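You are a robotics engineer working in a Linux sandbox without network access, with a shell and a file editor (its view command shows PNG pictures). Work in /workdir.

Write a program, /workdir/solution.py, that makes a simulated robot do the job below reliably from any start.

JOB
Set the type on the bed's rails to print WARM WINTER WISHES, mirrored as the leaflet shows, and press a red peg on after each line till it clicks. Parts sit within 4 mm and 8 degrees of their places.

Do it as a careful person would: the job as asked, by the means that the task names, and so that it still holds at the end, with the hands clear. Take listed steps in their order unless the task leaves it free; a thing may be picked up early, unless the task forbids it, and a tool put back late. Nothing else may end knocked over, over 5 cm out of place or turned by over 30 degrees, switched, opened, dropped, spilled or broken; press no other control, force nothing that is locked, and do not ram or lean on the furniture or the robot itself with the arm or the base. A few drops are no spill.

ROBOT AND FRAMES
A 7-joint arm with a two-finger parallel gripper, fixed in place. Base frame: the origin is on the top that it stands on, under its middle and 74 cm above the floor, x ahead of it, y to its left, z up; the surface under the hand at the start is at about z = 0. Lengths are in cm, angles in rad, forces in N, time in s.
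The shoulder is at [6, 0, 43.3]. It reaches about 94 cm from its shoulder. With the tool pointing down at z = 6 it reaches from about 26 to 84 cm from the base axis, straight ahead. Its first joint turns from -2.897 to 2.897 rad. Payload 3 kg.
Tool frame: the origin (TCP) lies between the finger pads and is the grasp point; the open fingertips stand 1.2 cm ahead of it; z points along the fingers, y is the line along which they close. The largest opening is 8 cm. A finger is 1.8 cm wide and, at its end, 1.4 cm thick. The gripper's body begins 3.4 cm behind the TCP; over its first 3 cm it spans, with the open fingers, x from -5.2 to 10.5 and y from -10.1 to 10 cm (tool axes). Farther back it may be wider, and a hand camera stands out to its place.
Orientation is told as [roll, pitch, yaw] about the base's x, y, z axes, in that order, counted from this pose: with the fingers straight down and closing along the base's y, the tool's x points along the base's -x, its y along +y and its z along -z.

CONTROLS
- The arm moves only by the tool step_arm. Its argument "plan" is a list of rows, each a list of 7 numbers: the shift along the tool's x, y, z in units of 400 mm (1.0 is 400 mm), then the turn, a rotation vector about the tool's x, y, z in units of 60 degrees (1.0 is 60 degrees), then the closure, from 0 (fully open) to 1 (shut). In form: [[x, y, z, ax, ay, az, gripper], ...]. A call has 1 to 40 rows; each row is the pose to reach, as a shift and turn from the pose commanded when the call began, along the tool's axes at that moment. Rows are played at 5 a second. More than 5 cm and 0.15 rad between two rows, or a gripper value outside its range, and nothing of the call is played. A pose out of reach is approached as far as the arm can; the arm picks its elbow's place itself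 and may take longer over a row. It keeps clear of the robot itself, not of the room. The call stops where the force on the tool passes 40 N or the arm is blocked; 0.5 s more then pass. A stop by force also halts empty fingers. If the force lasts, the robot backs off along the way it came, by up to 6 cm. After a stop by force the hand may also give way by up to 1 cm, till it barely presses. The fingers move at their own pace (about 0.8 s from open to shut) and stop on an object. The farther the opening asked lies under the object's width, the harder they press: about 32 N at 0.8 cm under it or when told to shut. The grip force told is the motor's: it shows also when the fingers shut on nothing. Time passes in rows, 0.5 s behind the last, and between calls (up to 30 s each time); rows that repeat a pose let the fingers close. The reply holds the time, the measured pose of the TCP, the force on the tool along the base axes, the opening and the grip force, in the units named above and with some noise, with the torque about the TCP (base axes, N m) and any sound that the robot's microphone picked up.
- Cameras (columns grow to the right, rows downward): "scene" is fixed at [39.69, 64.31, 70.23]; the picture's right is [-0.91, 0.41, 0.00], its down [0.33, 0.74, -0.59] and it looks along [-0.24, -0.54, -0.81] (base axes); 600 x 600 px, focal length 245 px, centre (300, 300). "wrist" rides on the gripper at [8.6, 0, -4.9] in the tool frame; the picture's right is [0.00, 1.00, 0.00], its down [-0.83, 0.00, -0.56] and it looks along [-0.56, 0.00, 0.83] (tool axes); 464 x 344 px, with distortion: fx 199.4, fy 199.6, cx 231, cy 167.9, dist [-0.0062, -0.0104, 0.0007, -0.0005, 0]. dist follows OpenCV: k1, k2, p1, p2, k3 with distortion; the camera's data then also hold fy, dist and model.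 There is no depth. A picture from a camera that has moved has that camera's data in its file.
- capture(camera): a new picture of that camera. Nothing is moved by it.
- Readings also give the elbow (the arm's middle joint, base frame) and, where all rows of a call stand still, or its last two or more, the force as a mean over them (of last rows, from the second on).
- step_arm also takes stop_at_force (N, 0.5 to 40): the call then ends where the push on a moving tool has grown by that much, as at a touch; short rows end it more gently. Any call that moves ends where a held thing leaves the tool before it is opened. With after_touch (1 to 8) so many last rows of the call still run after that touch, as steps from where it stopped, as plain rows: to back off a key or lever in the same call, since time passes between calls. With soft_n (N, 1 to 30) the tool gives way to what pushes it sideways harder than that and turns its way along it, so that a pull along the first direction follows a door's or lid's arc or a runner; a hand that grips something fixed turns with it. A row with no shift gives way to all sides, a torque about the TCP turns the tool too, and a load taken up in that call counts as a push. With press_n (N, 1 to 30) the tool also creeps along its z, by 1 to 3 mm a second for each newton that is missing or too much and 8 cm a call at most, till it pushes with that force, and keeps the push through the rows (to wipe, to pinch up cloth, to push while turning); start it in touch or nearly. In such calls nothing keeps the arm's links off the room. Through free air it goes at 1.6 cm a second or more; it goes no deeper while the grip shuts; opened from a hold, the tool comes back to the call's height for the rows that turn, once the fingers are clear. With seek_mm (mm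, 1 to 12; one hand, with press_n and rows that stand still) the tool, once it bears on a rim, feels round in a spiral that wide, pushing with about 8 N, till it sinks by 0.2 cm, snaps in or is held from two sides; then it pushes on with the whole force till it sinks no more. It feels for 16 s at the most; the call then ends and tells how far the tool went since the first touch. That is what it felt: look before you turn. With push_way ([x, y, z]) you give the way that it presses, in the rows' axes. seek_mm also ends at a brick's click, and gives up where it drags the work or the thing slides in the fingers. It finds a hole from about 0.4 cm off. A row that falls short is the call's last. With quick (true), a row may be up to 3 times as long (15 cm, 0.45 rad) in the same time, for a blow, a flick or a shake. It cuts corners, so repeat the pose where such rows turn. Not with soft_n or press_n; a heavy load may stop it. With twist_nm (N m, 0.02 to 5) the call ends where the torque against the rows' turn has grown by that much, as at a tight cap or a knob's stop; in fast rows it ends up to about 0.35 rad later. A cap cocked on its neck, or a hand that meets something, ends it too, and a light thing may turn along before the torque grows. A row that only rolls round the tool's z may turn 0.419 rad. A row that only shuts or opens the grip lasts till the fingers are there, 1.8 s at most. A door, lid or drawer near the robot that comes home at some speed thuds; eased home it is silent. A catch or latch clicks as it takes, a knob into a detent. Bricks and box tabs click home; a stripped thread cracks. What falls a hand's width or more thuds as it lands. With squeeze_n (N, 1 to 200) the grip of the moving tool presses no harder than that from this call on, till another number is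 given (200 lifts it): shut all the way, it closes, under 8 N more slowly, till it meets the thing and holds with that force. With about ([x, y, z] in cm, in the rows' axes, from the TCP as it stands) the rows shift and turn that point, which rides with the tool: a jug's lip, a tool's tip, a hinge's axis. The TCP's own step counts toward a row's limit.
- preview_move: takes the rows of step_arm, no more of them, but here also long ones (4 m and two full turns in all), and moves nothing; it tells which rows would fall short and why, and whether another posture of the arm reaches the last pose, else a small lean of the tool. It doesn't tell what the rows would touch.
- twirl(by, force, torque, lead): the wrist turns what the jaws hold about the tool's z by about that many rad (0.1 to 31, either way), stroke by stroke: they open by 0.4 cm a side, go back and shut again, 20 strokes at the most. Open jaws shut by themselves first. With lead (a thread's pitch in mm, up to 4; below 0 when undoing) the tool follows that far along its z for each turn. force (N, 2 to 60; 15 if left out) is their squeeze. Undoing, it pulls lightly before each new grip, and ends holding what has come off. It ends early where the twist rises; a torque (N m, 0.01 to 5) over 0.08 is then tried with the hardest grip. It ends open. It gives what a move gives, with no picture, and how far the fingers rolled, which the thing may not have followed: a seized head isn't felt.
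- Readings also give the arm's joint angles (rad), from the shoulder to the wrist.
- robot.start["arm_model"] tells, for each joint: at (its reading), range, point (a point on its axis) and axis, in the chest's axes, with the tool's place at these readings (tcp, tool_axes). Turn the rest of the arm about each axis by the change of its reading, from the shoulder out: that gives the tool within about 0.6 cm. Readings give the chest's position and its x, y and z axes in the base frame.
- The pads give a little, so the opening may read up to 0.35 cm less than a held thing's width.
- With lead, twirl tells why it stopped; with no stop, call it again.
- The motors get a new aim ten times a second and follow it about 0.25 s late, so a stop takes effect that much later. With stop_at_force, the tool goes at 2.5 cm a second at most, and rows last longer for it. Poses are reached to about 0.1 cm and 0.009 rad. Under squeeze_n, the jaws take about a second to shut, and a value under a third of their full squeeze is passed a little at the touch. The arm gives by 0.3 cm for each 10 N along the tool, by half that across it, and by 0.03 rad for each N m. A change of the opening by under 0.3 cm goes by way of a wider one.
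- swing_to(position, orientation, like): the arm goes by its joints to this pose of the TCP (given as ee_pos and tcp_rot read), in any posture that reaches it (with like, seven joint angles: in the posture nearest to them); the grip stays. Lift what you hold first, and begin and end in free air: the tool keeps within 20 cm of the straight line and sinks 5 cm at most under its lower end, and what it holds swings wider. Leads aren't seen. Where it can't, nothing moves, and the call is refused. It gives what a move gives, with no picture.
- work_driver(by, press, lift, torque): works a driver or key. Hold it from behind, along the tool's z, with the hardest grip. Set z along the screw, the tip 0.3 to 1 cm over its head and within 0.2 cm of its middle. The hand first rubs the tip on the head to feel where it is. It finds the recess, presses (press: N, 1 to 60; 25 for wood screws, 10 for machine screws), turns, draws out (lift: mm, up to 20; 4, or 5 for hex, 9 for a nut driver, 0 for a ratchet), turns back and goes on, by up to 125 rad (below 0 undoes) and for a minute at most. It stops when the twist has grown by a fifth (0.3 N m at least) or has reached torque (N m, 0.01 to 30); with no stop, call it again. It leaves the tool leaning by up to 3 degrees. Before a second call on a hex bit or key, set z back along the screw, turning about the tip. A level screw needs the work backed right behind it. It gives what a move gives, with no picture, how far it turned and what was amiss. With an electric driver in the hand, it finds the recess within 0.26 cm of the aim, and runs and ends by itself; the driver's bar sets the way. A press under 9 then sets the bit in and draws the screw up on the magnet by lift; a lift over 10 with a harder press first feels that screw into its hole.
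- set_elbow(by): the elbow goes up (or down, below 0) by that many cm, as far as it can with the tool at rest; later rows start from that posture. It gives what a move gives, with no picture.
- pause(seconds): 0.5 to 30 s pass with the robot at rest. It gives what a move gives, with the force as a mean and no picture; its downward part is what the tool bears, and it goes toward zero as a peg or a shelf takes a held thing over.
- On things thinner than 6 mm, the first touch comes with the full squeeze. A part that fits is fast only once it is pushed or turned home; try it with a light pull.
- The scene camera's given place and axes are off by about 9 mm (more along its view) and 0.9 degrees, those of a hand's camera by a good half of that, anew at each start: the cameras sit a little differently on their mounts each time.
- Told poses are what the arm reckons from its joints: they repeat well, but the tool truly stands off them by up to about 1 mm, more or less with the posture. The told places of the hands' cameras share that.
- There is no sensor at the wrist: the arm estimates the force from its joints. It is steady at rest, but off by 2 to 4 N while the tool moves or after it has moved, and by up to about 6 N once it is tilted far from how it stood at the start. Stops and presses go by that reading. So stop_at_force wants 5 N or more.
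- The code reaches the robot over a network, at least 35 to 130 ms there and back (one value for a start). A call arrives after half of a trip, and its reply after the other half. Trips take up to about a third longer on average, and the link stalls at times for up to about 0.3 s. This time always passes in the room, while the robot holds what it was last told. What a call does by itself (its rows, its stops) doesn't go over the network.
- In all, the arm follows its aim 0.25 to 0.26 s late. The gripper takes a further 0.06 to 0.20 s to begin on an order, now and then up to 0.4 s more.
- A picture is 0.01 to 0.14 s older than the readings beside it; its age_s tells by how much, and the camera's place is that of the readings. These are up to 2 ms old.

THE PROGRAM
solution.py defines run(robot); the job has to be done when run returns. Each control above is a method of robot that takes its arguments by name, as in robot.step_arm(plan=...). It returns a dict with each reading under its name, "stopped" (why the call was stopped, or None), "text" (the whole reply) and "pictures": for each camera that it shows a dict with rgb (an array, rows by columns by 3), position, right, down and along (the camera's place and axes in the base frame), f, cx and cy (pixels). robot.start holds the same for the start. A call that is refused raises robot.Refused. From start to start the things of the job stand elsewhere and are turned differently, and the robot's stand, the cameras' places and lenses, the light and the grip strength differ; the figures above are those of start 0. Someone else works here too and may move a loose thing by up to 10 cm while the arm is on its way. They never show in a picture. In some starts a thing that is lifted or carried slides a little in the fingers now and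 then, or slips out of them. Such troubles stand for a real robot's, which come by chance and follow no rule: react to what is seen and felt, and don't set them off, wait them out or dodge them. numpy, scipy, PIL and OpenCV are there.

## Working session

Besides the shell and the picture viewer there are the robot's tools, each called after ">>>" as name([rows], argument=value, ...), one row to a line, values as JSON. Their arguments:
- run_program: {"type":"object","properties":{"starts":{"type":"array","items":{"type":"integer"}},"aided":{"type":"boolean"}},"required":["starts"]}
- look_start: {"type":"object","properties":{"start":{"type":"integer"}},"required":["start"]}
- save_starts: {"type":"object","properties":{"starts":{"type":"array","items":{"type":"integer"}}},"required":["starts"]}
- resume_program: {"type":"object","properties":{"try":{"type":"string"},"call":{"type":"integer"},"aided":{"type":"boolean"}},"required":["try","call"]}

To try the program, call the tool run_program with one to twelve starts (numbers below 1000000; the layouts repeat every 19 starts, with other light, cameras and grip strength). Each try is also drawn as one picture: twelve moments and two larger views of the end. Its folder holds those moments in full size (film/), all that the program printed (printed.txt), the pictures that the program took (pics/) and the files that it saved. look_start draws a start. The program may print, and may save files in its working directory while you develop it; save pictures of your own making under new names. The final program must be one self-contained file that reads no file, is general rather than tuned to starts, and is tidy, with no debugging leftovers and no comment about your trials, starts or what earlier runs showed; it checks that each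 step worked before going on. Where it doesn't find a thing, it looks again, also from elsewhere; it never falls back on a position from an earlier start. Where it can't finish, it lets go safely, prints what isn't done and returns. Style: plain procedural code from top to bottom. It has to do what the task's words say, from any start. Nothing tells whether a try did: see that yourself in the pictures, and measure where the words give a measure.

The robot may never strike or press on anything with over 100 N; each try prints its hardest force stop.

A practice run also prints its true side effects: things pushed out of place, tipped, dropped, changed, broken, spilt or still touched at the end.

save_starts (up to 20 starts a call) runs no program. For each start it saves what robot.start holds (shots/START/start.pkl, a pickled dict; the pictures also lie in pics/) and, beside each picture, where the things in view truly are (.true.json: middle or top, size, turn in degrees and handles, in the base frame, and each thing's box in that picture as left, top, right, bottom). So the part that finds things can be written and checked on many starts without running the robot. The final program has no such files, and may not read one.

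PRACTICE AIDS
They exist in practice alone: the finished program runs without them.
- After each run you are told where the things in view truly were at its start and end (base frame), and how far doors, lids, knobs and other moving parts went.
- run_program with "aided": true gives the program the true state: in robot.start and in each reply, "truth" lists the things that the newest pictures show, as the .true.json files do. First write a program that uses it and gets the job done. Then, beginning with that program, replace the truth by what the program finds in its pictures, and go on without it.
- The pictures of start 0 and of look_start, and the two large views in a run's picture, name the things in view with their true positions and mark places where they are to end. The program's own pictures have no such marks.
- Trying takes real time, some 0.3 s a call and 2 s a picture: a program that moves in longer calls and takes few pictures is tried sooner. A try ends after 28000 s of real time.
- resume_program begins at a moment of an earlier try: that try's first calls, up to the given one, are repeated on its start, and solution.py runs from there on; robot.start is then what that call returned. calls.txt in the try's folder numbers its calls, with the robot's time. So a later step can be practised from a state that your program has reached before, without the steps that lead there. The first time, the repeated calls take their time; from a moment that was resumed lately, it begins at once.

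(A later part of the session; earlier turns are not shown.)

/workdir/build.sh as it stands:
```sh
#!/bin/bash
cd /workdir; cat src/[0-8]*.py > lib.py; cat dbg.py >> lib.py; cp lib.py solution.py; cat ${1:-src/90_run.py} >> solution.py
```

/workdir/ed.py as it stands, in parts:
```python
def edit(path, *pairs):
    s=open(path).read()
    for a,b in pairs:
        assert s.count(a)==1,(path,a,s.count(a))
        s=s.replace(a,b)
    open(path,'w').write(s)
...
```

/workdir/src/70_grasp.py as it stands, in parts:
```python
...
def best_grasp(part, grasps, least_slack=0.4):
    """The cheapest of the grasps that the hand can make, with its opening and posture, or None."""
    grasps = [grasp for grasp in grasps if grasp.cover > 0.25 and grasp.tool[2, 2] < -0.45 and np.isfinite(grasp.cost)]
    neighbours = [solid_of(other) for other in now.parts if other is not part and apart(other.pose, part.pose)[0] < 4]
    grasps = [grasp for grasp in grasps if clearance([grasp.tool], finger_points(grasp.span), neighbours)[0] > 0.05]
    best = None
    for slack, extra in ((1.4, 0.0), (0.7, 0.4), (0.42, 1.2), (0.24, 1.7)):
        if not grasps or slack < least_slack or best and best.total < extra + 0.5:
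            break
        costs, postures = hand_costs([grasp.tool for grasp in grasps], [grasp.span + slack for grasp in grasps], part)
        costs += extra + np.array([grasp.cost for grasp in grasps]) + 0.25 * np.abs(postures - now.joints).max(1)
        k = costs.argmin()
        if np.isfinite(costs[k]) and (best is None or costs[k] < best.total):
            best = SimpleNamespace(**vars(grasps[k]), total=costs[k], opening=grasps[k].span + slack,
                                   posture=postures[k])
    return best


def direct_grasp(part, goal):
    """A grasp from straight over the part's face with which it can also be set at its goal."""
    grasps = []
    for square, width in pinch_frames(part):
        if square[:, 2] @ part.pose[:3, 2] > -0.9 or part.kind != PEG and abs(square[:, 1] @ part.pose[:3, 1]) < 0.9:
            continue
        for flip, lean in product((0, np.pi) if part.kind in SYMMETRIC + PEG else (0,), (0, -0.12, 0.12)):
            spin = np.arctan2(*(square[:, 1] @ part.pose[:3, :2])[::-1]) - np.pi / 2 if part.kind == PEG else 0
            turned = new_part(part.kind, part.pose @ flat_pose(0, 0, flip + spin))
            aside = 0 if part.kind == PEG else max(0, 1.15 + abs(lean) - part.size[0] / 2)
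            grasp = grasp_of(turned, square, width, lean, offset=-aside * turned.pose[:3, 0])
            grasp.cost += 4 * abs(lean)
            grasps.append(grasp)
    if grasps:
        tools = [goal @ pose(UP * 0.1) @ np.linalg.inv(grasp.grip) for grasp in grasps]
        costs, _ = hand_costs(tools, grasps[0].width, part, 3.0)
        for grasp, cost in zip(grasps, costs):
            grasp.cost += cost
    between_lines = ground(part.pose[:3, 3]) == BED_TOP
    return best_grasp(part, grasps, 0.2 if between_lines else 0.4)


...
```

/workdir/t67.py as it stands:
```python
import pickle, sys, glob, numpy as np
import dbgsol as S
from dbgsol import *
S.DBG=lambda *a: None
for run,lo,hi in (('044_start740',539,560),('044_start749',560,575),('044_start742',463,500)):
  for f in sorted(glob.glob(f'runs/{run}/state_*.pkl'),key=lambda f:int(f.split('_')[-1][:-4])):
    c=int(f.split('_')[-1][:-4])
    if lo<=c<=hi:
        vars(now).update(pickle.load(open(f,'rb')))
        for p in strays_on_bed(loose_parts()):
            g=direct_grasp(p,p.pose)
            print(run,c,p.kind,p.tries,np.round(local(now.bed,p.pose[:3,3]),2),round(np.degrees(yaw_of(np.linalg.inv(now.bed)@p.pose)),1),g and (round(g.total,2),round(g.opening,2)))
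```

```bash
cd /workdir && cat src/00_head.py src/30_move.py; cat ed.py
```

```text
"""Sets WARM WINTER WISHES in wooden type on the bed's rails and pegs each line.

Lengths are in cm and angles in rad. A pose is a 4 x 4 matrix in the base frame.
The bed's frame lies on the table under the bed's middle, with x along the rails
toward the brass stops and y toward the leaflet; the mat's frame is the bed's as it
was first found. A block's frame lies in its middle, with x along its groove,
y toward the head of its letter and z out of its face.
"""
from functools import lru_cache
from itertools import product
from types import SimpleNamespace

import cv2
import numpy as np
from scipy.ndimage import gaussian_filter
from scipy.optimize import least_squares
from scipy.spatial.transform import Rotation

MAT_SIZE, MAT_RIM, MAT_TOP, MAT_MIDDLE = (66.62, 26.6), 0.4, 0.9, (0.0, 4.48)
BED_SIZE, BED_EDGE, BED_TOP = (23.1, 15.22), 1.9, 2.05
RAILS, RAIL_LENGTHS, RAIL_TOP = (4.8, 0.0, -4.8), (12.66, 12.82, 12.73), 2.55
STUDS, STUD_TOP = (-6.94, -7.12, -7.02), 3.2
STOP_SIZE, STOP_TOP, STOP_FACE = (0.8, 3.0), 3.3, 7.0
LEAFLET_SIZE, LEAFLET_LEAN, LEAFLET_FOOT = (42.0, 29.7), 0.52, (0.0, 23.5)
PLATE = ((-25.0, -12.6, 0.0), (15.0, 21.7, 10.0))
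POST = ((-25.0, 8.0, 10.0), (-10.0, 22.0, 120.0))

LINES = ("WARM*", "WINTER", "WISHES")
WIDTHS = {"W": 3.02, "A": 2.22, "R": 2.12, "M": 2.32, "*": 2.73, "I": 1.31, "N": 2.04, "T": 2.35, "E": 1.93,
          "S": 2.18, "H": 2.01}
SYMMETRIC = "IN*"
LOOKALIKE_TURNS = {"*": (np.pi / 3, -np.pi / 3), "S": (np.pi,), "H": (np.pi,)}
BLOCK_LENGTH, BLOCK_HEIGHT, RELIEF = 3.0, 2.3, 0.2
TYPE_TOP = BED_TOP + BLOCK_HEIGHT
GROOVE_WIDTH, GROOVE_DEPTH = 0.48, 0.68
PEG, PEG_RADIUS, PEG_HEIGHT, PEG_CHAMFER = "o", 1.08, 2.2, 0.12
ALL_KINDS = "".join(line + PEG for line in LINES)
NAMES = {"*": "snowflake", PEG: "red peg"}

# Outlines of the mirrored letters in mm, clockwise, with their holes counterclockwise.
GLYPHS = {
    "W": [[(-13.5, 11.5), (-9.2, 11.5), (-5.8, -4.5), (-2.3, 11.5), (2.3, 11.5), (5.8, -4.5), (9.2, 11.5),
           (13.5, 11.5), (8.4, -11.5), (3.5, -11.5), (0, 4.5), (-3.5, -11.5), (-8.4, -11.5)]],
    "A": [[(-9.6, -11.5), (-2.3, 11.5), (2.3, 11.5), (9.6, -11.5), (5.3, -11.5), (3.6, -6), (-3.6, -6), (-5.3, -11.5)],
          [(-2.4, -2), (2.4, -2), (0, 5.8)]],
    "R": [[(9, 11.5), (9, -11.5), (4.8, -11.5), (4.8, -2.8), (0.2, -2.8), (-4.5, -11.5), (-9, -11.5), (-4, -2),
           (-7.2, 0.5), (-8.2, 4.5), (-7, 9), (-2.5, 11.5)],
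          [(4.8, 7.6), (-2, 7.6), (-4, 4.4), (-2, 1.2), (4.8, 1.2)]],
    "M": [[(-10.1, 11.5), (-4.5, 11.5), (0, -3.5), (4.5, 11.5), (10.1, 11.5), (10.1, -11.5), (6.2, -11.5), (6.2, 4),
           (1.4, -11.5), (-1.4, -11.5), (-6.2, 4), (-6.2, -11.5), (-10.1, -11.5)]],
    "*": [[(radius * np.cos(np.radians(arm + by)), -radius * np.sin(np.radians(arm + by))) for arm in range(0, 360, 60)
           for by, radius in ((0, 12.3), (7, 11.3), (18, 8.4), (30, 9.4), (42, 8.4), (53, 11.3))]],
    "I": [[(-2.1, 11.5), (2.1, 11.5), (2.1, -11.5), (-2.1, -11.5)]],
    "N": [[(-8.6, 11.5), (-4.5, 11.5), (-4.5, -5), (3.7, 11.5), (8.6, 11.5), (8.6, -11.5), (4.5, -11.5), (4.5, 5),
           (-3.7, -11.5), (-8.6, -11.5)]],
    "T": [[(-8.4, 11.5), (8.4, 11.5), (8.4, 7.6), (2.1, 7.6), (2.1, -11.5), (-2.1, -11.5), (-2.1, 7.6), (-8.4, 7.6)]],
    "E": [[(-7.5, 11.5), (8, 11.5), (8, -11.5), (-8, -11.5), (-8, -7.7), (3.8, -7.7), (3.8, -2), (-6.5, -2),
           (-6.5, 2), (3.8, 2), (3.8, 7.6), (-7.5, 7.6)]],
    "S": [[(-7.8, 5.6), (-6, 9.6), (-2, 11.7), (2, 11.7), (6, 9.6), (7.7, 5), (6, 0.7), (2, -1.5), (-2.5, -2.8),
           (-4.2, -5), (-2.5, -7.5), (0.5, -8), (3.5, -7), (4.8, -4.6), (8.6, -5.4), (6.5, -9.7), (2, -11.9),
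           (-2, -11.9), (-6.5, -9.7), (-8.5, -5), (-6.5, -0.5), (-2, 1.7), (2, 2.9), (3.3, 5), (2, 7.2), (0, 7.8),
           (-2.7, 7), (-3.8, 4.9)]],
    "H": [[(-8.6, 11.5), (-4.3, 11.5), (-4.3, 2.5), (4.3, 2.5), (4.3, 11.5), (8.6, 11.5), (8.6, -11.5), (4.3, -11.5),
           (4.3, -1.6), (-4.3, -1.6), (-4.3, -11.5), (-8.6, -11.5)]],
}

SHORT_ENOUGH, ROOM_FOR_PEG = 0.33, 0.17
UNREAD = "?"
CREASE, CROWN, ROUND, DARK, GLYPH = range(5)
WARM, INK, RED = (1, 0, -1), (1, -2, 1), (1, -1, 0)
CAMERA_AT, SIGHT_TILT = (8.6, 0.0, -4.9), 0.42
DOWN = np.diag([-1.0, 1.0, -1.0])
UP = np.array([0.0, 0.0, 1.0])

# Views that cover the bed and the table: the point in the bed's frame, the distance, the slant and the heading.
BED_VIEWS = ((0, 8, 28, 0.3, 1.57), (0, 0, 18, 0.42, 2.9), (0, 0, 17, 0.0, 1.57), (0, 0, 18, 0.42, 0.2))
TABLE_VIEWS = ((-14, 19, 20, 0.3, 0.4), (-12, -14, 22, 0.2, 1.57), (-33, -11, 22, 0.2, 1.57), (-37, 5, 22, 0.2, 1.57),
               (-33, 18, 21, 0.1, 1.57), (-11, 19, 21, 0.0, 1.57), (11, 19, 21, 0.0, 1.57), (32, 18, 21, 0.1, 1.57),
               (34, 4, 22, 0.2, 1.57), (29, -8, 22, 0.2, 1.57), (9, -14, 22, 0.2, 1.57), (14, 19, 20, 0.3, 2.7))

# What is known at the moment: the robot's last reply, the bed, the camera's mount, the parts and the one in the hand.
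now = SimpleNamespace()


# ---------------------------------------------------------------- moving

def note(reply):
    now.reply = reply
    now.tool = told_pose(reply)
    now.joints = np.array(reply["joint angles"])
    if now.held:
        now.held.pose = now.tool @ now.grip
    return reply


def slipped():
    """Whether the fingers have shut on nothing while they should hold a part."""
    return now.held is not None and now.reply["gripper_width"] < 0.9


def play(poses, opening=None, **options):
    """Runs the tool through nearby poses in one call; an opening is kept from then on."""
    if opening is not None:
        now.opening = opening
    rows = []
    for target in poses:
        step = np.linalg.inv(now.tool) @ target
        rows.append([*(step[:3, 3] / 40), *(rotation_vector(step[:3, :3]) / (np.pi / 3)), 1 - now.opening / 8])
    try:
        reply = note(now.robot.step_arm(plan=np.array(rows).tolist(), **options))
    except now.robot.Refused:
        DBG('REFUSED')
        return False
    distance, angle = apart(now.tool, poses[-1])
    return not reply["stopped"] and not slipped() and distance < 1.2 and angle < 0.05


def line(start, end, stride=4.5):
    """Poses on the straight way from one pose to another."""
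    distance, angle = apart(start, end)
    count = int(max(1, np.ceil(distance / stride), np.ceil(angle / 0.14)))
    vector = rotation_vector(start[:3, :3].T @ end[:3, :3])
    return [pose(start[:3, 3] + part * (end[:3, 3] - start[:3, 3]), start[:3, :3] @ turn(*(part * vector)))
            for part in np.arange(1, count + 1) / count]


def elbow_room():
    """How far the elbow stays from the walls."""
    return min(box_distance(wall, now.reply["elbow"]) for wall in walls()) - 7.5


def mind_elbow():
    """Raises an elbow that has swung out toward a wall."""
    if elbow_room() < 7:
        try:
            note(now.robot.set_elbow(by=12))
        except now.robot.Refused:
            pass
        DBG('elbow', elbow_room(), now.joints)


def follow(poses, opening=None):
    """Runs the tool along a fine path in few calls; if it meets something, it goes back and shuns that goal."""
    rows = [now.tool]
    for target, ahead in zip(poses, poses[1:] + [None]):
        distance, angle = apart(rows[-1], target if ahead is None else ahead)
        if ahead is None or distance > 4.5 or angle > 0.14:
            rows += line(rows[-1], target)
    first, least_room = 1, min(2.5, elbow_room() - 0.3)
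    while first < len(rows):
        last = first + 1
        while last < min(len(rows), first + min(40, elbow_room() / 3)) and apart(now.tool, rows[last])[1] < 3.0:
            last += 1
        arrived = play(rows[first:last], opening)
        mind_elbow()
        if elbow_room() < least_room or any(word in str(now.reply["stopped"]) for word in ("blocked", "force")):
            print("The arm's way is blocked; going back.")
            now.shunned.append((rows[-1], (7, 0.5)))
            reached = np.argmin([np.dot(apart(now.tool, row), (1, 30)) for row in rows[:last]])
            play(line(now.tool, rows[max(0, reached - 2)], 2.0))
            return False
        if not arrived:
            return False
        first = last
    return True


def shunning(tools):
    """An extra cost for tool poses near one that the arm failed to get to, or to grip from."""
    return np.array([3.0 * sum(alike(tool, goal, *near) for goal, near in now.shunned) for tool in tools])


def joint_path(tools, postures):
    """Poses and postures that lead through the given ones, evenly in the joints."""
    poses, steps = [], []
    errors = np.linalg.inv(arm_shape(np.array(postures))[0]) @ np.array(tools)
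    errors = np.hstack([errors[:, :3, 3], rotation_vector(errors[:, :3, :3])])
    for k in range(len(tools) - 1):
        count = int(max(np.abs(postures[k + 1] - postures[k]).max() / 0.035, apart(tools[k], tools[k + 1])[0])) + 1
        parts = np.arange(1, count + 1)[:, None] / count
        joints = postures[k] + parts * (postures[k + 1] - postures[k])
        poses += [tool @ nudge(errors[k] + part * (errors[k + 1] - errors[k]))
                  for tool, part in zip(arm_shape(joints)[0], parts)]
        steps.append(joints)
    return poses, np.vstack(steps)


def raised(tool, posture, height):
    """A pose above the given one, drawn toward the arm's easy range as far as it must be."""
    outward = unit((tool[:3, 3] - now.joint_points[0]) * [1, 1, 0])
    tools = [shifted(tool, UP * height + outward * out) for out in (0, -3, 3, -7, 7, -12, 12, -20)]
    joints, reached = solve_joints(tools, posture)
    best = np.argmax(np.minimum(free_room(tools, joints, now.opening), 0.5) + 10 * reached)
    return tools[best], joints[best]


def stopovers(target, posture):
    """Ever wider ways to a pose, as the poses and postures between: none, over both ends, or first a step aside."""
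    yield []
    for height in (1.5, 3.5, 7, 12, 20):
        yield [raised(now.tool, now.joints, height), raised(target, posture, height)]
    steps = [shifted(now.tool, turn(z=heading) @ (18, 0, 4)) for heading in np.arange(8) * np.pi / 4]
    for step, joints, reached in zip(steps, *solve_joints(steps, now.joints)):
        if reached:
            yield [(step, joints), raised(target, posture, 12)]


def travel(target, posture, opening=None):
    """Goes through free air to a pose, on the first way that is clear."""
    widest = max(now.opening, opening or 0, now.reply["gripper_width"])
    swept = [finger_points(width) for width in np.arange(widest, now.reply["gripper_width"] + 0.5, -1.0)]
    if swept and clearance([now.tool], np.vstack(swept), small_solids())[0] < 0.3:
        DBG('LOW')
        rise(4.0)
    best = None
    for between in stopovers(target, posture):
        poses, joints = joint_path(*zip((now.tool, now.joints), *between, (target, posture)))
        checked = np.array([now.tool] + poses[::2] + [target])
        room = free_room(checked, np.vstack([now.joints, joints[::2], posture]), widest)
        places = checked[:, :3, 3]
        allowed = [room[end] + 0.25 * np.linalg.norm(places - places[end], axis=1) for end in (0, -1)]
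        spare = (room - np.minimum(np.min(allowed, 0), 0)).min()
        if best is None or spare > best[0] + 0.1:
            best = spare, poses
        if best[0] > -0.3:
            break
    DBG('travel', len(between), round(best[0], 2), len(best[1]))
    return best[0] > -1.0 and follow(best[1], opening)


def swing(joints):
    """Goes by the joints to a nearby posture, if the walls and the robot's own body allow it."""
    tools, points, _ = arm_shape(joints[None])
    place, angles = tools[0, :3, 3], Rotation.from_matrix(tools[0, :3, :3] @ DOWN).as_euler("xyz")
    if distance_to(walls(), np.vstack([points[0], place])).min() < 11:
        return False
    try:
        note(now.robot.swing_to(position=place.tolist(), orientation=angles.tolist(), like=joints.tolist()))
    except now.robot.Refused:
        return False
    DBG('swing', now.joints, elbow_room())
    return not now.reply["stopped"]


def forearm_at_post():
    points = arm_shape(now.joints[None])[1][0]
    return box_distance(box(*POST), np.linspace(points[3], points[5], 12)).min() < 3


def unwind():
    """Brings an arm that is caught at the post into the open, by way of an upright posture."""
    toward = now.bed[:3, 3] - now.joint_points[0]
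    heading, roll = np.arctan2(toward[1], toward[0]), now.joints[6]
    for goal in ((heading, -0.3, 0, 1.1, 0, 0.6, roll), (heading, 0, 0, 2.1, 0, 0.6, roll)):
        for _ in range(16):
            whole = np.clip(goal - now.joints, -0.4, 0.4)
            steps = [whole * np.isin(range(7), some) for some in (range(7), [3], [0, 2], [1], [4, 5])]
            if not any(np.abs(step).max() > 0.25 and swing(now.joints + step) for step in steps):
                break


def creep(target, force, stride=0.5):
    """Moves straight to a pose and stops at a touch; tells whether it got there."""
    return play(line(now.tool, target, max(stride, apart(now.tool, target)[0] / 39)), stop_at_force=force)


def rise(height):
    """Lifts the tool straight along its pads, gently at first."""
    way = rising_way(now.tool)
    clear = shifted(now.tool, min(height, 1.8) * way)
    return play(line(now.tool, clear, 0.6) + line(clear, shifted(now.tool, height * way), 2.0))


def rising_way(tool):
    """The most upward way that runs along the pads."""
    return unit(UP - tool[:3, 1] * tool[2, 1])
def edit(path, *pairs):
    s=open(path).read()
    for a,b in pairs:
        assert s.count(a)==1,(path,a,s.count(a))
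        s=s.replace(a,b)
    open(path,'w').write(s)
def between(path,a,b):
    s=open(path).read(); i=s.index(a); return s[i:s.index(b,i)] if b else s[i:]
```

```bash
cd /workdir && export OMP_NUM_THREADS=1 OPENBLAS_NUM_THREADS=1 && python3 - <<'E'
from ed import *
edit('src/70_grasp.py',
('(0.42, 1.2), (0.24, 1.7)):','(0.42, 1.2), (0.0, 1.7)):'),
('''            best = SimpleNamespace(**vars(grasps[k]), total=costs[k], opening=grasps[k].span + slack,
                                   posture=postures[k])''','''            best = SimpleNamespace(**vars(grasps[k]), total=costs[k], opening=grasps[k].span + max(slack, 0.26),
                                   posture=postures[k])'''),
('0.2 if between_lines else 0.4','0.0 if between_lines else 0.4'))
E
./build.sh; cp solution.py dbgsol.py; python3 t67.py; sed -n 1,157p src/20_arm.py
```

```text
044_start740 544 R 8 [-4.69  0.14  3.2 ] 0.3 (np.float64(2.3), np.float64(3.26))
044_start740 544 E 0 [-2.72  0.    3.2 ] 0.0 None
044_start740 544 T 0 [-0.57 -0.    3.2 ] 0.0 (np.float64(1.8), np.float64(3.26))
044_start740 550 R 8 [-4.69  0.14  3.2 ] 0.3 (np.float64(2.47), np.float64(3.26))
044_start740 550 E 8 [-2.6   0.07  3.2 ] -0.4 None
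044_start740 550 T 0 [-0.57 -0.    3.2 ] 0.0 (np.float64(2.55), np.float64(3.26))
044_start740 556 R 8 [-4.69  0.14  3.2 ] 0.3 (np.float64(2.29), np.float64(3.26))
044_start740 556 E 8 [-2.6   0.07  3.2 ] -0.4 None
044_start740 556 T 0 [-0.46  0.02  3.2 ] 0.3 (np.float64(2.27), np.float64(3.26))
044_start749 560 T 0 [-0.57 -0.    3.2 ] 0.0 (np.float64(1.96), np.float64(3.26))
044_start749 568 T 8 [-0.49  0.11  3.19] 0.6 (np.float64(2.16), np.float64(3.26))
044_start749 574 T 8 [-0.49  0.11  3.19] 0.6 (np.float64(2.24), np.float64(3.26))
044_start742 468 R 0 [-4.83 -0.01  3.2 ] -0.5 (np.float64(1.84), np.float64(3.26))
044_start742 468 E 0 [-2.72  0.    3.2 ] 0.0 None
044_start742 468 T 0 [-0.57  0.    3.2 ] 0.0 (np.float64(1.86), np.float64(3.26))
044_start742 482 E 0 [-2.72  0.    3.2 ] 0.0 (np.float64(1.84), np.float64(3.26))
044_start742 482 T 0 [-0.57  0.    3.2 ] 0.0 (np.float64(1.85), np.float64(3.26))
044_start742 488 E 0 [-2.86 -0.04  3.2 ] 1.0 (np.float64(1.9), np.float64(3.26))
044_start742 488 T 0 [-0.57  0.    3.2 ] 0.0 (np.float64(1.9), np.float64(3.26))


# ---------------------------------------------------------------- the arm's model

def read_arm_model(start):
    model = start["arm_model"]
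    chest = pose(start["chest position"], np.array(start["chest axes"]).T)
    now.joint_zero = np.array(model["at"])
    now.joint_range = np.array(model["range"])
    now.joint_points = carry(chest, model["point"])
    now.joint_axes = unit(np.array(model["axis"]) @ chest[:3, :3].T)
    now.tool_zero = told_pose(start)


def told_pose(reply):
    return pose(reply["ee_pos"], Rotation.from_euler("xyz", reply["tcp_rot"]).as_matrix() @ DOWN)


def arm_shape(joints):
    """Tool poses, joint points and joint axes for rows of joint angles."""
    link = np.tile(np.eye(4), (len(joints), 1, 1))
    points, axes = [], []
    for k, (point, axis) in enumerate(zip(now.joint_points, now.joint_axes)):
        points.append(link[:, :3, :3] @ point + link[:, :3, 3])
        axes.append(link[:, :3, :3] @ axis)
        step = np.tile(np.eye(4), (len(joints), 1, 1))
        step[:, :3, :3] = Rotation.from_rotvec(np.outer(joints[:, k] - now.joint_zero[k], axis)).as_matrix()
        step[:, :3, 3] = point - step[:, :3, :3] @ point
        link = link @ step
    return link @ now.tool_zero, np.stack(points, 1), np.stack(axes, 1)


def solve_joints(tools, seeds=None):
    """Joint angles for many tool poses, and for each whether it is reached."""
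    tools = np.asarray(tools)
    low, high = now.joint_range[:, 0] + 0.04, now.joint_range[:, 1] - 0.04
    if seeds is None:
        wrist = tools[:, :3, 3] - 20 * tools[:, :3, 2] - now.joint_points[0]
        heading = np.arctan2(wrist[:, 1], wrist[:, 0])
        roll = heading - np.arctan2(-tools[:, 0, 1], tools[:, 1, 1])
        middle = (low[6] + high[6]) / 2
        seeds = np.tile([0, 0.4, 0, 2.2, 0, 0.5, 0], (len(tools), 1))
        seeds[:, 0], seeds[:, 6] = heading, (roll - middle + np.pi) % (2 * np.pi) - np.pi + middle
    joints = np.clip(np.broadcast_to(seeds, (len(tools), 7)), low, high)
    for step in range(30):
        reached, points, axes = arm_shape(joints)
        miss = np.hstack([(tools[:, :3, 3] - reached[:, :3, 3]) / 30,
                          rotation_vector(tools[:, :3, :3] @ reached[:, :3, :3].transpose(0, 2, 1))])
        slopes = np.concatenate([np.cross(axes, reached[:, None, :3, 3] - points) / 30, axes], 2)
        room = np.minimum(joints - low, high - joints)
        drift = 0.3 * np.clip(0.3 - room, 0, 1) * np.sign((low + high) / 2 - joints)
        drift[:, 2] -= 0.1 * joints[:, 2]
        drift *= step < 22
        wanted = miss - np.einsum("nk,nkj->nj", drift, slopes)
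        weighted = slopes * np.clip(room / 0.1, 0.05, 1)[:, :, None]
        pull = np.linalg.solve(slopes.transpose(0, 2, 1) @ weighted + 1e-3 * np.eye(6), wanted[:, :, None])
        change = drift + (weighted @ pull)[:, :, 0]
        change *= 0.4 / np.maximum(np.abs(change).max(1, keepdims=True), 0.4)
        joints = np.clip(joints + change, low, high)
    return joints, np.abs(miss).max(1) < 0.003


def posture_strain(joints):
    """Grows as joints near their limits, the arm nears its full stretch or the elbow swings out."""
    room = np.minimum(joints - now.joint_range[:, 0], now.joint_range[:, 1] - joints)
    return ((np.clip(1 - room / 0.3, 0, 1) ** 2).sum(1) + np.clip((0.95 - joints[:, 3]) / 0.4, 0, 2) ** 2
            + 2 * np.clip(np.abs(joints[:, 2]) - 0.35, 0, 1))


# ---------------------------------------------------------------- keeping clear

HAND_POINTS = np.vstack([
    box_skin((-2.2, -10.1, -5.4), (2.2, 10.1, -3.5), 1.7),
    box_skin((-3.2, -10.4, -10.5), (3.2, 10.4, -5.4), 3.5),
    box_skin((-5.2, -4.5, -10.5), (-3.2, 4.5, -5.0), 2.3),
    box_skin((7.2, -1.8, -7.6), (11.2, 1.8, -3.4), 1.8),
    box_skin((-6.5, -6.5, -15.5), (6.5, 6.5, -11.5), 6.5)])
FINGER_SECTIONS = ((1.2, 1.4), (0.6, 1.45), (0.0, 1.5), (-0.7, 1.65), (-1.5, 2.2), (-2.4, 2.6), (-3.4, 2.7))
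FINGER_OUTLINE = [*product((-0.9, 0, 0.9), (0, 0.5)), *product((-0.9, 0.9), (0.25, 0.75)),
                  *product(np.linspace(-0.9, 0.9, 7), [1])]


def finger_points(opening, sections=FINGER_SECTIONS):
    return np.array([(x, side * (opening / 2 + part * thick), z) for z, thick in sections
                     for x, part in FINGER_OUTLINE for side in (-1, 1)])


def walls():
    """The back wall with what stands along it, and the side wall."""
    return [box((-200, 43, 0), (200, 200, 200), now.mat), box((-200, 31, 0), (-30, 43, 12), now.mat),
            box((48, 27, 0), (200, 43, 20), now.mat), box((69, -200, 0), (200, 200, 200), now.mat)]


def screens():
    """The leaflet, grown by as much as its place is in doubt, and the plate that the robot stands on."""
    (width, height), (aside, ahead) = LEAFLET_SIZE, now.leaflet_doubt
    return [box((-width / 2 - aside, 0, -30), (width / 2 + aside, height, ahead), now.leaflet), box(*PLATE)]


def big_solids():
    """The walls and the screens, the table, the robot's own column and the post behind it."""
    return walls() + screens() + [box((-200, -200, -50), (200, 200, 0)), box((-10, -8, 10), (13.5, 8, 45)), box(*POST)]


def fixtures():
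    """The mat, the bed and the stops."""
    middle, half = np.array(MAT_MIDDLE), np.array(MAT_SIZE) / 2 + MAT_RIM
    mat = box((*(middle - half), -5), (*(middle + half), MAT_TOP), now.mat)
    bed = box((-BED_SIZE[0] / 2, -BED_SIZE[1] / 2, -5), (BED_SIZE[0] / 2, BED_SIZE[1] / 2, BED_TOP), now.bed)
    return [mat, bed] + [box((STOP_FACE, rail - 1.5, 0), (STOP_FACE + STOP_SIZE[0], rail + 1.5, STOP_TOP), now.bed)
                         for rail in RAILS]


def solid_of(part):
    return part.pose, part.size / 2


def small_solids(but=None):
    """The fixtures with the rails and the studs, and all known parts but one."""
    rails = [box((STOP_FACE - length, rail - 0.2, 0), (STOP_FACE, rail + 0.2, RAIL_TOP), now.bed)
             for length, rail in zip(RAIL_LENGTHS, RAILS)]
    studs = [box((stud - 0.3, rail - 0.3, 0), (stud + 0.3, rail + 0.3, STUD_TOP), now.bed)
             for stud, rail in zip(STUDS, RAILS)]
    parts = [solid_of(part) for part in now.parts if part is not but and part is not now.held]
    return fixtures() + rails + studs + parts


def clearance(tools, points, solids):
    """For each tool pose, the least distance from the given tool points to the solids."""
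    tools = np.asarray(tools)
    spots = points @ tools[:, :3, :3].transpose(0, 2, 1) + tools[:, None, :3, 3]
    span = np.linalg.norm(points, axis=1).max()
    least = np.full(len(tools), 3.0)
    for solid in solids:
        near = box_distance(solid, tools[:, :3, 3]) < span + 3
        if near.any():
            least[near] = np.minimum(least[near], box_distance(solid, spots[near]).min(1))
    return least


def arm_clearance(joints):
    """For each posture, the least distance from the wrist, the forearm and the elbow to the big solids."""
    tools, points, axes = arm_shape(joints)
    elbow, wrist, side = points[:, 3], points[:, 5], axes[:, 5]
    balls = np.stack([tools[:, :3, 3] - 17 * tools[:, :3, 2], tools[:, :3, 3] - 25 * tools[:, :3, 2],
                      wrist, wrist + 8 * side, 0.7 * wrist + 0.3 * elbow + 7 * side,
                      0.4 * wrist + 0.6 * elbow], 1)
    return np.min([box_distance(solid, balls).min(1) - 5.5 for solid in big_solids()]
                  + [box_distance(solid, elbow) - 11.5 for solid in walls()], 0)


def free_room(tools, joints, opening):
    """How far the whole robot stays from everything, beyond its safety margin."""
    points = np.vstack([HAND_POINTS, finger_points(opening)])
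    if now.held:
        points = np.vstack([points, carry(now.grip, box_skin(-now.held.size / 2, now.held.size / 2, 1.0))])
    return np.minimum(clearance(tools, points, big_solids() + small_solids()), arm_clearance(joints)) - 1.2
```

```bash
cd /workdir && ./build.sh exp11.py && python3 -c "import ast;ast.parse(open('solution.py').read())"
```

```text
(no output)
```

>>> run_program(starts=[740,749])

```text
start 740: the program ran to its end; ended at 1100 s after 719 calls; force stops 0; side effects: none; picture: runs/045_start740/film.png
truly, at the start (base frame, cm): letter w block middle [69.7, 23.2, 2.1], turned 96.0 degrees; letter a block middle [66.9, 42.4, 2.1], turned -180.0 degrees; letter r block middle [76.5, 37.0, 1.2], turned 123.0 degrees; letter m block middle [25.5, 2.7, 2.1], turned 51.0 degrees; snowflake block middle [37.9, 27.0, 1.2], turned 28.0 degrees; letter w block middle [23.1, -5.0, 2.1], turned -52.0 degrees; letter i block middle [20.6, -12.5, 1.2], turned 131.0 degrees; letter n block middle [64.9, 13.4, 2.1], turned -23.0 degrees; letter t block middle [80.3, 23.4, 1.2], turned -84.0 degrees; letter e block middle [40.7, -11.5, 2.1], turned -59.0 degrees; letter r block middle [53.0, 48.7, 1.2], turned 124.0 degrees; letter w block middle [28.6, -13.7, 2.1], turned -169.0 degrees; letter i block middle [62.0, 39.8, 2.1], turned -15.0 degrees; letter s block middle [57.6, 0.5, 1.1], turned 150.0 degrees; letter h block middle [45.7, -7.5, 2.1], turned -72.0 degrees; letter e block middle [57.6, 41.4, 2.1], turned 157.0 degrees
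truly, at the end (base frame, cm): letter w block middle [44.2, 9.7, 3.2], turned -135.0 degrees; letter a block middle [46.0, 11.6, 3.2], turned -135.0 degrees; letter r block middle [47.9, 20.3, 3.2], turned -135.0 degrees; letter m block middle [49.1, 14.7, 3.2], turned -135.0 degrees; snowflake block middle [50.9, 16.5, 3.2], turned -135.0 degrees; letter w block middle [37.3, 16.5, 3.2], turned -135.0 degrees; letter i block middle [38.8, 18.1, 3.2], turned -135.0 degrees; letter n block middle [43.3, 15.8, 3.2], turned 44.0 degrees; letter t block middle [44.9, 17.4, 3.2], turned -135.0 degrees; letter e block middle [46.4, 18.9, 3.2], turned -135.0 degrees; letter r block middle [47.6, 13.1, 3.2], turned -135.0 degrees; letter w block middle [40.6, 13.0, 3.2], turned -135.0 degrees; letter i block middle [42.2, 14.6, 3.2], turned 44.0 degrees; letter s block middle [44.3, 23.6, 3.2], turned -135.0 degrees; letter h block middle [41.5, 20.8, 3.2], turned -135.0 degrees; letter e block middle [42.9, 22.1, 3.2], turned -135.0 degrees
The fingers missed a part; looking at it again.

start 749: the program ran to its end; ended at 1134 s after 767 calls; force stops 0; side effects: none; picture: runs/045_start749/film.png
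truly, at the start (base frame, cm): letter w block middle [28.2, 71.5, 2.1], turned 151.0 degrees; letter a block middle [24.7, 65.4, 2.1], turned -11.0 degrees; letter r block middle [39.5, 76.0, 2.1], turned -54.0 degrees; letter m block middle [43.5, 21.6, 1.8], turned 81.0 degrees; snowflake block middle [36.9, 7.6, 1.6], turned 24.0 degrees; letter w block middle [41.7, 12.1, 2.1], turned 171.0 degrees; letter i block middle [27.6, 23.5, 2.1], turned 124.0 degrees; letter n block middle [17.2, 81.1, 1.2], turned -177.0 degrees; letter t block middle [13.0, 73.1, 1.2], turned 52.0 degrees; letter e block middle [37.6, 18.1, 2.1], turned 62.0 degrees; letter r block middle [45.6, 57.6, 1.1], turned -4.0 degrees; letter w block middle [41.5, 44.7, 2.1], turned -6.0 degrees; letter i block middle [42.6, 66.6, 2.1], turned -66.0 degrees; letter s block middle [27.5, 14.2, 2.1], turned -107.0 degrees; letter h block middle [18.9, 58.6, 2.1], turned -88.0 degrees; letter e block middle [1.6, 47.3, 1.2], turned -13.0 degrees
truly, at the end (base frame, cm): letter w block middle [19.7, 38.1, 3.2], turned -90.0 degrees; letter a block middle [29.3, 40.8, 3.2], turned -90.0 degrees; letter r block middle [29.3, 42.9, 3.2], turned -90.0 degrees; letter m block middle [29.3, 45.1, 3.2], turned -90.0 degrees; snowflake block middle [29.3, 47.7, 3.2], turned 90.0 degrees; letter w block middle [29.3, 38.1, 3.2], turned -90.0 degrees; letter i block middle [24.5, 40.1, 3.2], turned 90.0 degrees; letter n block middle [24.5, 41.8, 3.2], turned -90.0 degrees; letter t block middle [24.5, 44.0, 3.2], turned -90.0 degrees; letter e block middle [24.4, 46.3, 3.2], turned -90.0 degrees; letter r block middle [24.5, 48.4, 3.2], turned -90.0 degrees; letter w block middle [24.5, 38.0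, 3.2], turned -90.0 degrees; letter i block middle [19.7, 40.2, 3.2], turned 90.0 degrees; letter s block middle [19.6, 48.0, 3.2], turned -90.0 degrees; letter h block middle [19.6, 44.0, 3.2], turned -90.0 degrees; letter e block middle [19.6, 46.0, 3.2], turned -90.0 degrees
```

```bash
cd /workdir && export OMP_NUM_THREADS=1 OPENBLAS_NUM_THREADS=1 && ls runs | tail -5 && cat fin2.py && grep -n "AMISS\|MISSED\|LOST\|Not done\|FORCED\|pushed" runs/045_start740/printed.txt runs/045_start749/printed.txt
```

```text
044_start742
044_start744
044_start749
045_start740
045_start749
import pickle, numpy as np, json, glob, cv2, sys
import dbgsol as S
from dbgsol import *
S.DBG=lambda *a: None
true={}
for d in sorted(glob.glob('runs/03[123]_start*')):
    s=int(d.split('start')[1]); f=sorted(glob.glob(d+'/state_*.pkl'),key=lambda f:int(f.split('_')[-1][:-4]))
    if f: true[s%19]=pickle.load(open(f[0],'rb'))
cam=pose(CAMERA_AT,Rotation.from_matrix(np.array([[0,1,0],[-0.83,0,-0.56],[-0.56,0,0.83]]).T).as_matrix())
def load(f):
    j=json.load(open(f)); j['rgb']=cv2.cvtColor(cv2.imread(f[:-4]+'png'),cv2.COLOR_BGR2RGB)
    v=make_view(j,True); v.opening=8.0; v.tool=v.told@np.linalg.inv(cam); return v
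tiles=[]
for d in sorted(glob.glob(f'runs/{sys.argv[1]}_start*')):
    s=int(d.split('start')[1]); vars(now).update(true[s%19]); now.parts=[]; now.mat=now.bed; now.mount=np.eye(4); now.leaflet_doubt=(0,0)
    fs=sorted(glob.glob(d+'/pics/*_wrist.json'),key=lambda f:int(f.split('/')[-1].split('_')[0]))
    first=[load(f) for f in fs[1:17]]; calibrate(first); L0=find_leaflet(first)
    last=[load(f) for f in fs[-4:]]; L1=find_leaflet(last); follow_bed(last)
    row=f'{s} leaflet moved {np.round(local(now.bed,L1[:3,3])-local(now.bed,L0[:3,3]),1)[:2]}'
    for slot in ((0,5),(1,6),(2,6),(2,2),(2,5)):
        goal=slot_pose(slot); p=judged(fit_part(new_part(kind_for(slot),goal),last,(4,3,2)),last)
        row+=f' {p.kind} {np.round(local(goal,p.pose[:3,3]),2)}'
    print(row)
    v=min(last,key=lambda v:camera_of(v)[2,2]+0.002*camera_of(v)[2,3]*10)
    xs,ys=np.meshgrid(np.arange(-10,9,0.05),np.arange(8,-8,-0.05))
    pts=carry(now.bed,np.stack([xs,ys,np.full_like(xs,TYPE_TOP)],-1))
    im=cv2.cvtColor(sample(v.rgb,project(v,pts)),cv2.COLOR_RGB2BGR).copy(); cv2.putText(im,str(s),(3,15),0,0.5,(0,255,255),1); tiles.append(im)
while len(tiles)%4: tiles.append(tiles[0]*0)
cv2.imwrite('a.png',np.vstack([np.hstack(tiles[k:k+4]) for k in range(0,len(tiles),4)]))
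```

View /workdir/runs/045_start740/film.png

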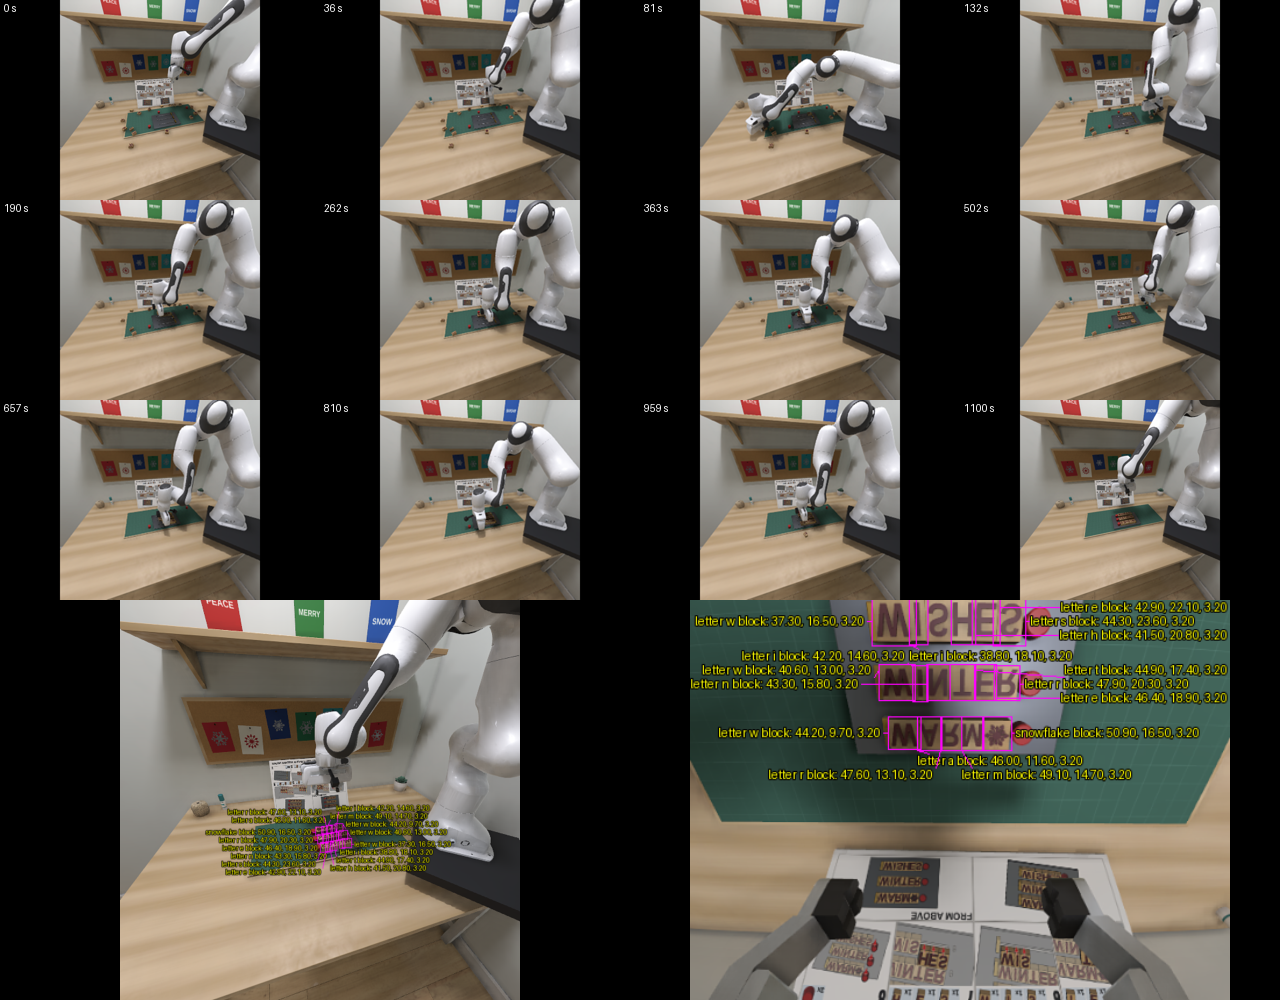

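```bash
cd /workdir && ls runs/045_start740 | grep -v state_ | head; cat sl.py; for s in 740 749; do cat runs/045_start$s/printed.txt | tail -3; grep -h "AMISS\|MISSED\|LOST\|Not done\|FORCED\|pushed" runs/045_start$s/*.txt | head -20; done
```

```text
calls.txt
film
film.png
log.txt
pics
printed.txt
solution.py
views.pkl
import sys,re
run,a,b=sys.argv[1],int(sys.argv[2]),int(sys.argv[3]); skip=sys.argv[4].split(',') if len(sys.argv)>4 else ['travel']
for l in open('runs/%s/log.txt'%run.replace('_','_start')):
    h,t=l.strip().split('] ',1); c=int(h.split()[2][1:])
    if a<=c<=b and t.split()[0] not in skip and 'changed by as' not in t: print(*h.split()[2:],t.replace(', ',',')[:130])
The fingers missed a part; looking at it again.
[1307 790 c518 v116] pushed [0.84, -0.01, -0.02] [-0.07, 0.92, -0.6]
[1324 803 c524 v116] pushed [-0.79, 0.03, -0.02] [-0.92, -0.92, -1.0]
[1339 812 c529 v116] pushed [-0.84, 0.0, -0.02] [0.71, -0.0, -1.2]
[1360 829 c539 v119] FORCED AMISS
[1514 913 c589 v137] MISSED T
[1109 676 c462 v97] pushed [0.83, 0.01, -0.08] [-3.0, -0.2, -0.2]
[1123 685 c467 v97] pushed [0.69, -0.02, -0.01] [-2.9, 1.2, -0.3]
[1148 699 c473 v97] pushed [-0.91, 0.0, -0.05] [-3.6, 0.7, 0.3]
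[1171 716 c483 v100] FORCED AMISS
```

View /workdir/runs/045_start749/film.png

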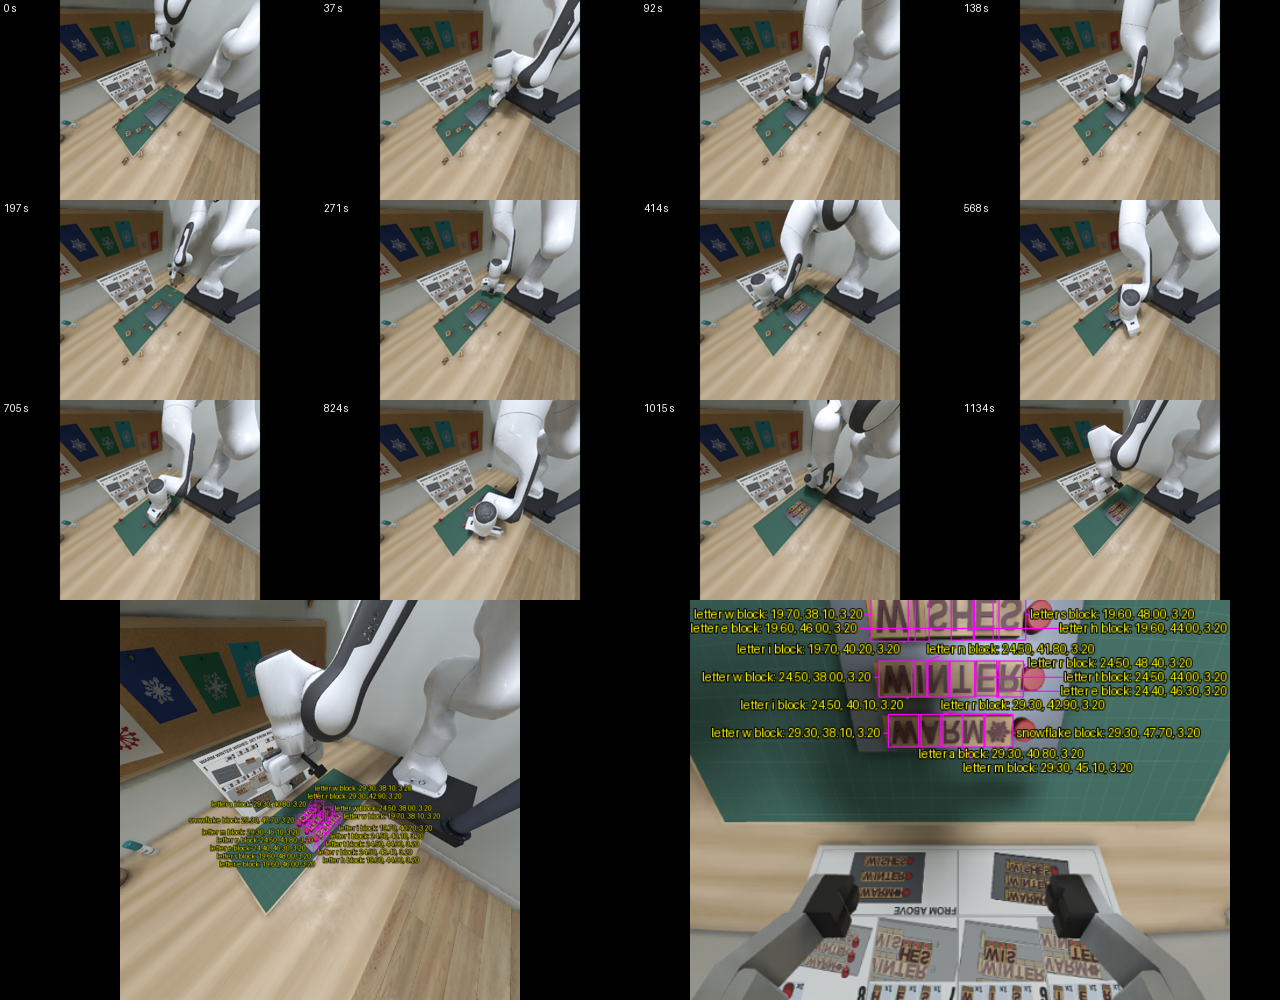

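```bash
cd /workdir && ./build.sh && cp solution.py dbgsol.py && cp -r src old/src_045 && python3 final.py && cp solution.py old/solution_045.py && grep -n "DBG\|SAVE\|open(\|pickle\|truth" solution.py; python3 -m pyflakes solution.py 2>/dev/null; grep -n "^\s*#" solution.py
```

```text
unused top ['run']
2126 lines; 0 over 120; max 120
40:# Outlines of the mirrored letters in mm, clockwise, with their holes counterclockwise.
75:# Views that cover the bed and the table: the point in the bed's frame, the distance, the slant and the heading.
81:# What is known at the moment: the robot's last reply, the bed, the camera's mount, the parts and the one in the hand.
85:# ---------------------------------------------------------------- geometry
167:# ---------------------------------------------------------------- the arm's model
234:# ---------------------------------------------------------------- keeping clear
324:# ---------------------------------------------------------------- moving
513:# ---------------------------------------------------------------- pictures
612:# ---------------------------------------------------------------- fitting models to edges
700:# ---------------------------------------------------------------- the bed, the leaflet and the camera's mount
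801:# ---------------------------------------------------------------- fitting a part to pictures
1025:# ---------------------------------------------------------------- finding parts
1371:# ---------------------------------------------------------------- choosing grasps and places
1559:# ---------------------------------------------------------------- keeping track of the parts
1661:# ---------------------------------------------------------------- taking and setting down
1787:# ---------------------------------------------------------------- seating the parts
2082:# ---------------------------------------------------------------- the job
```

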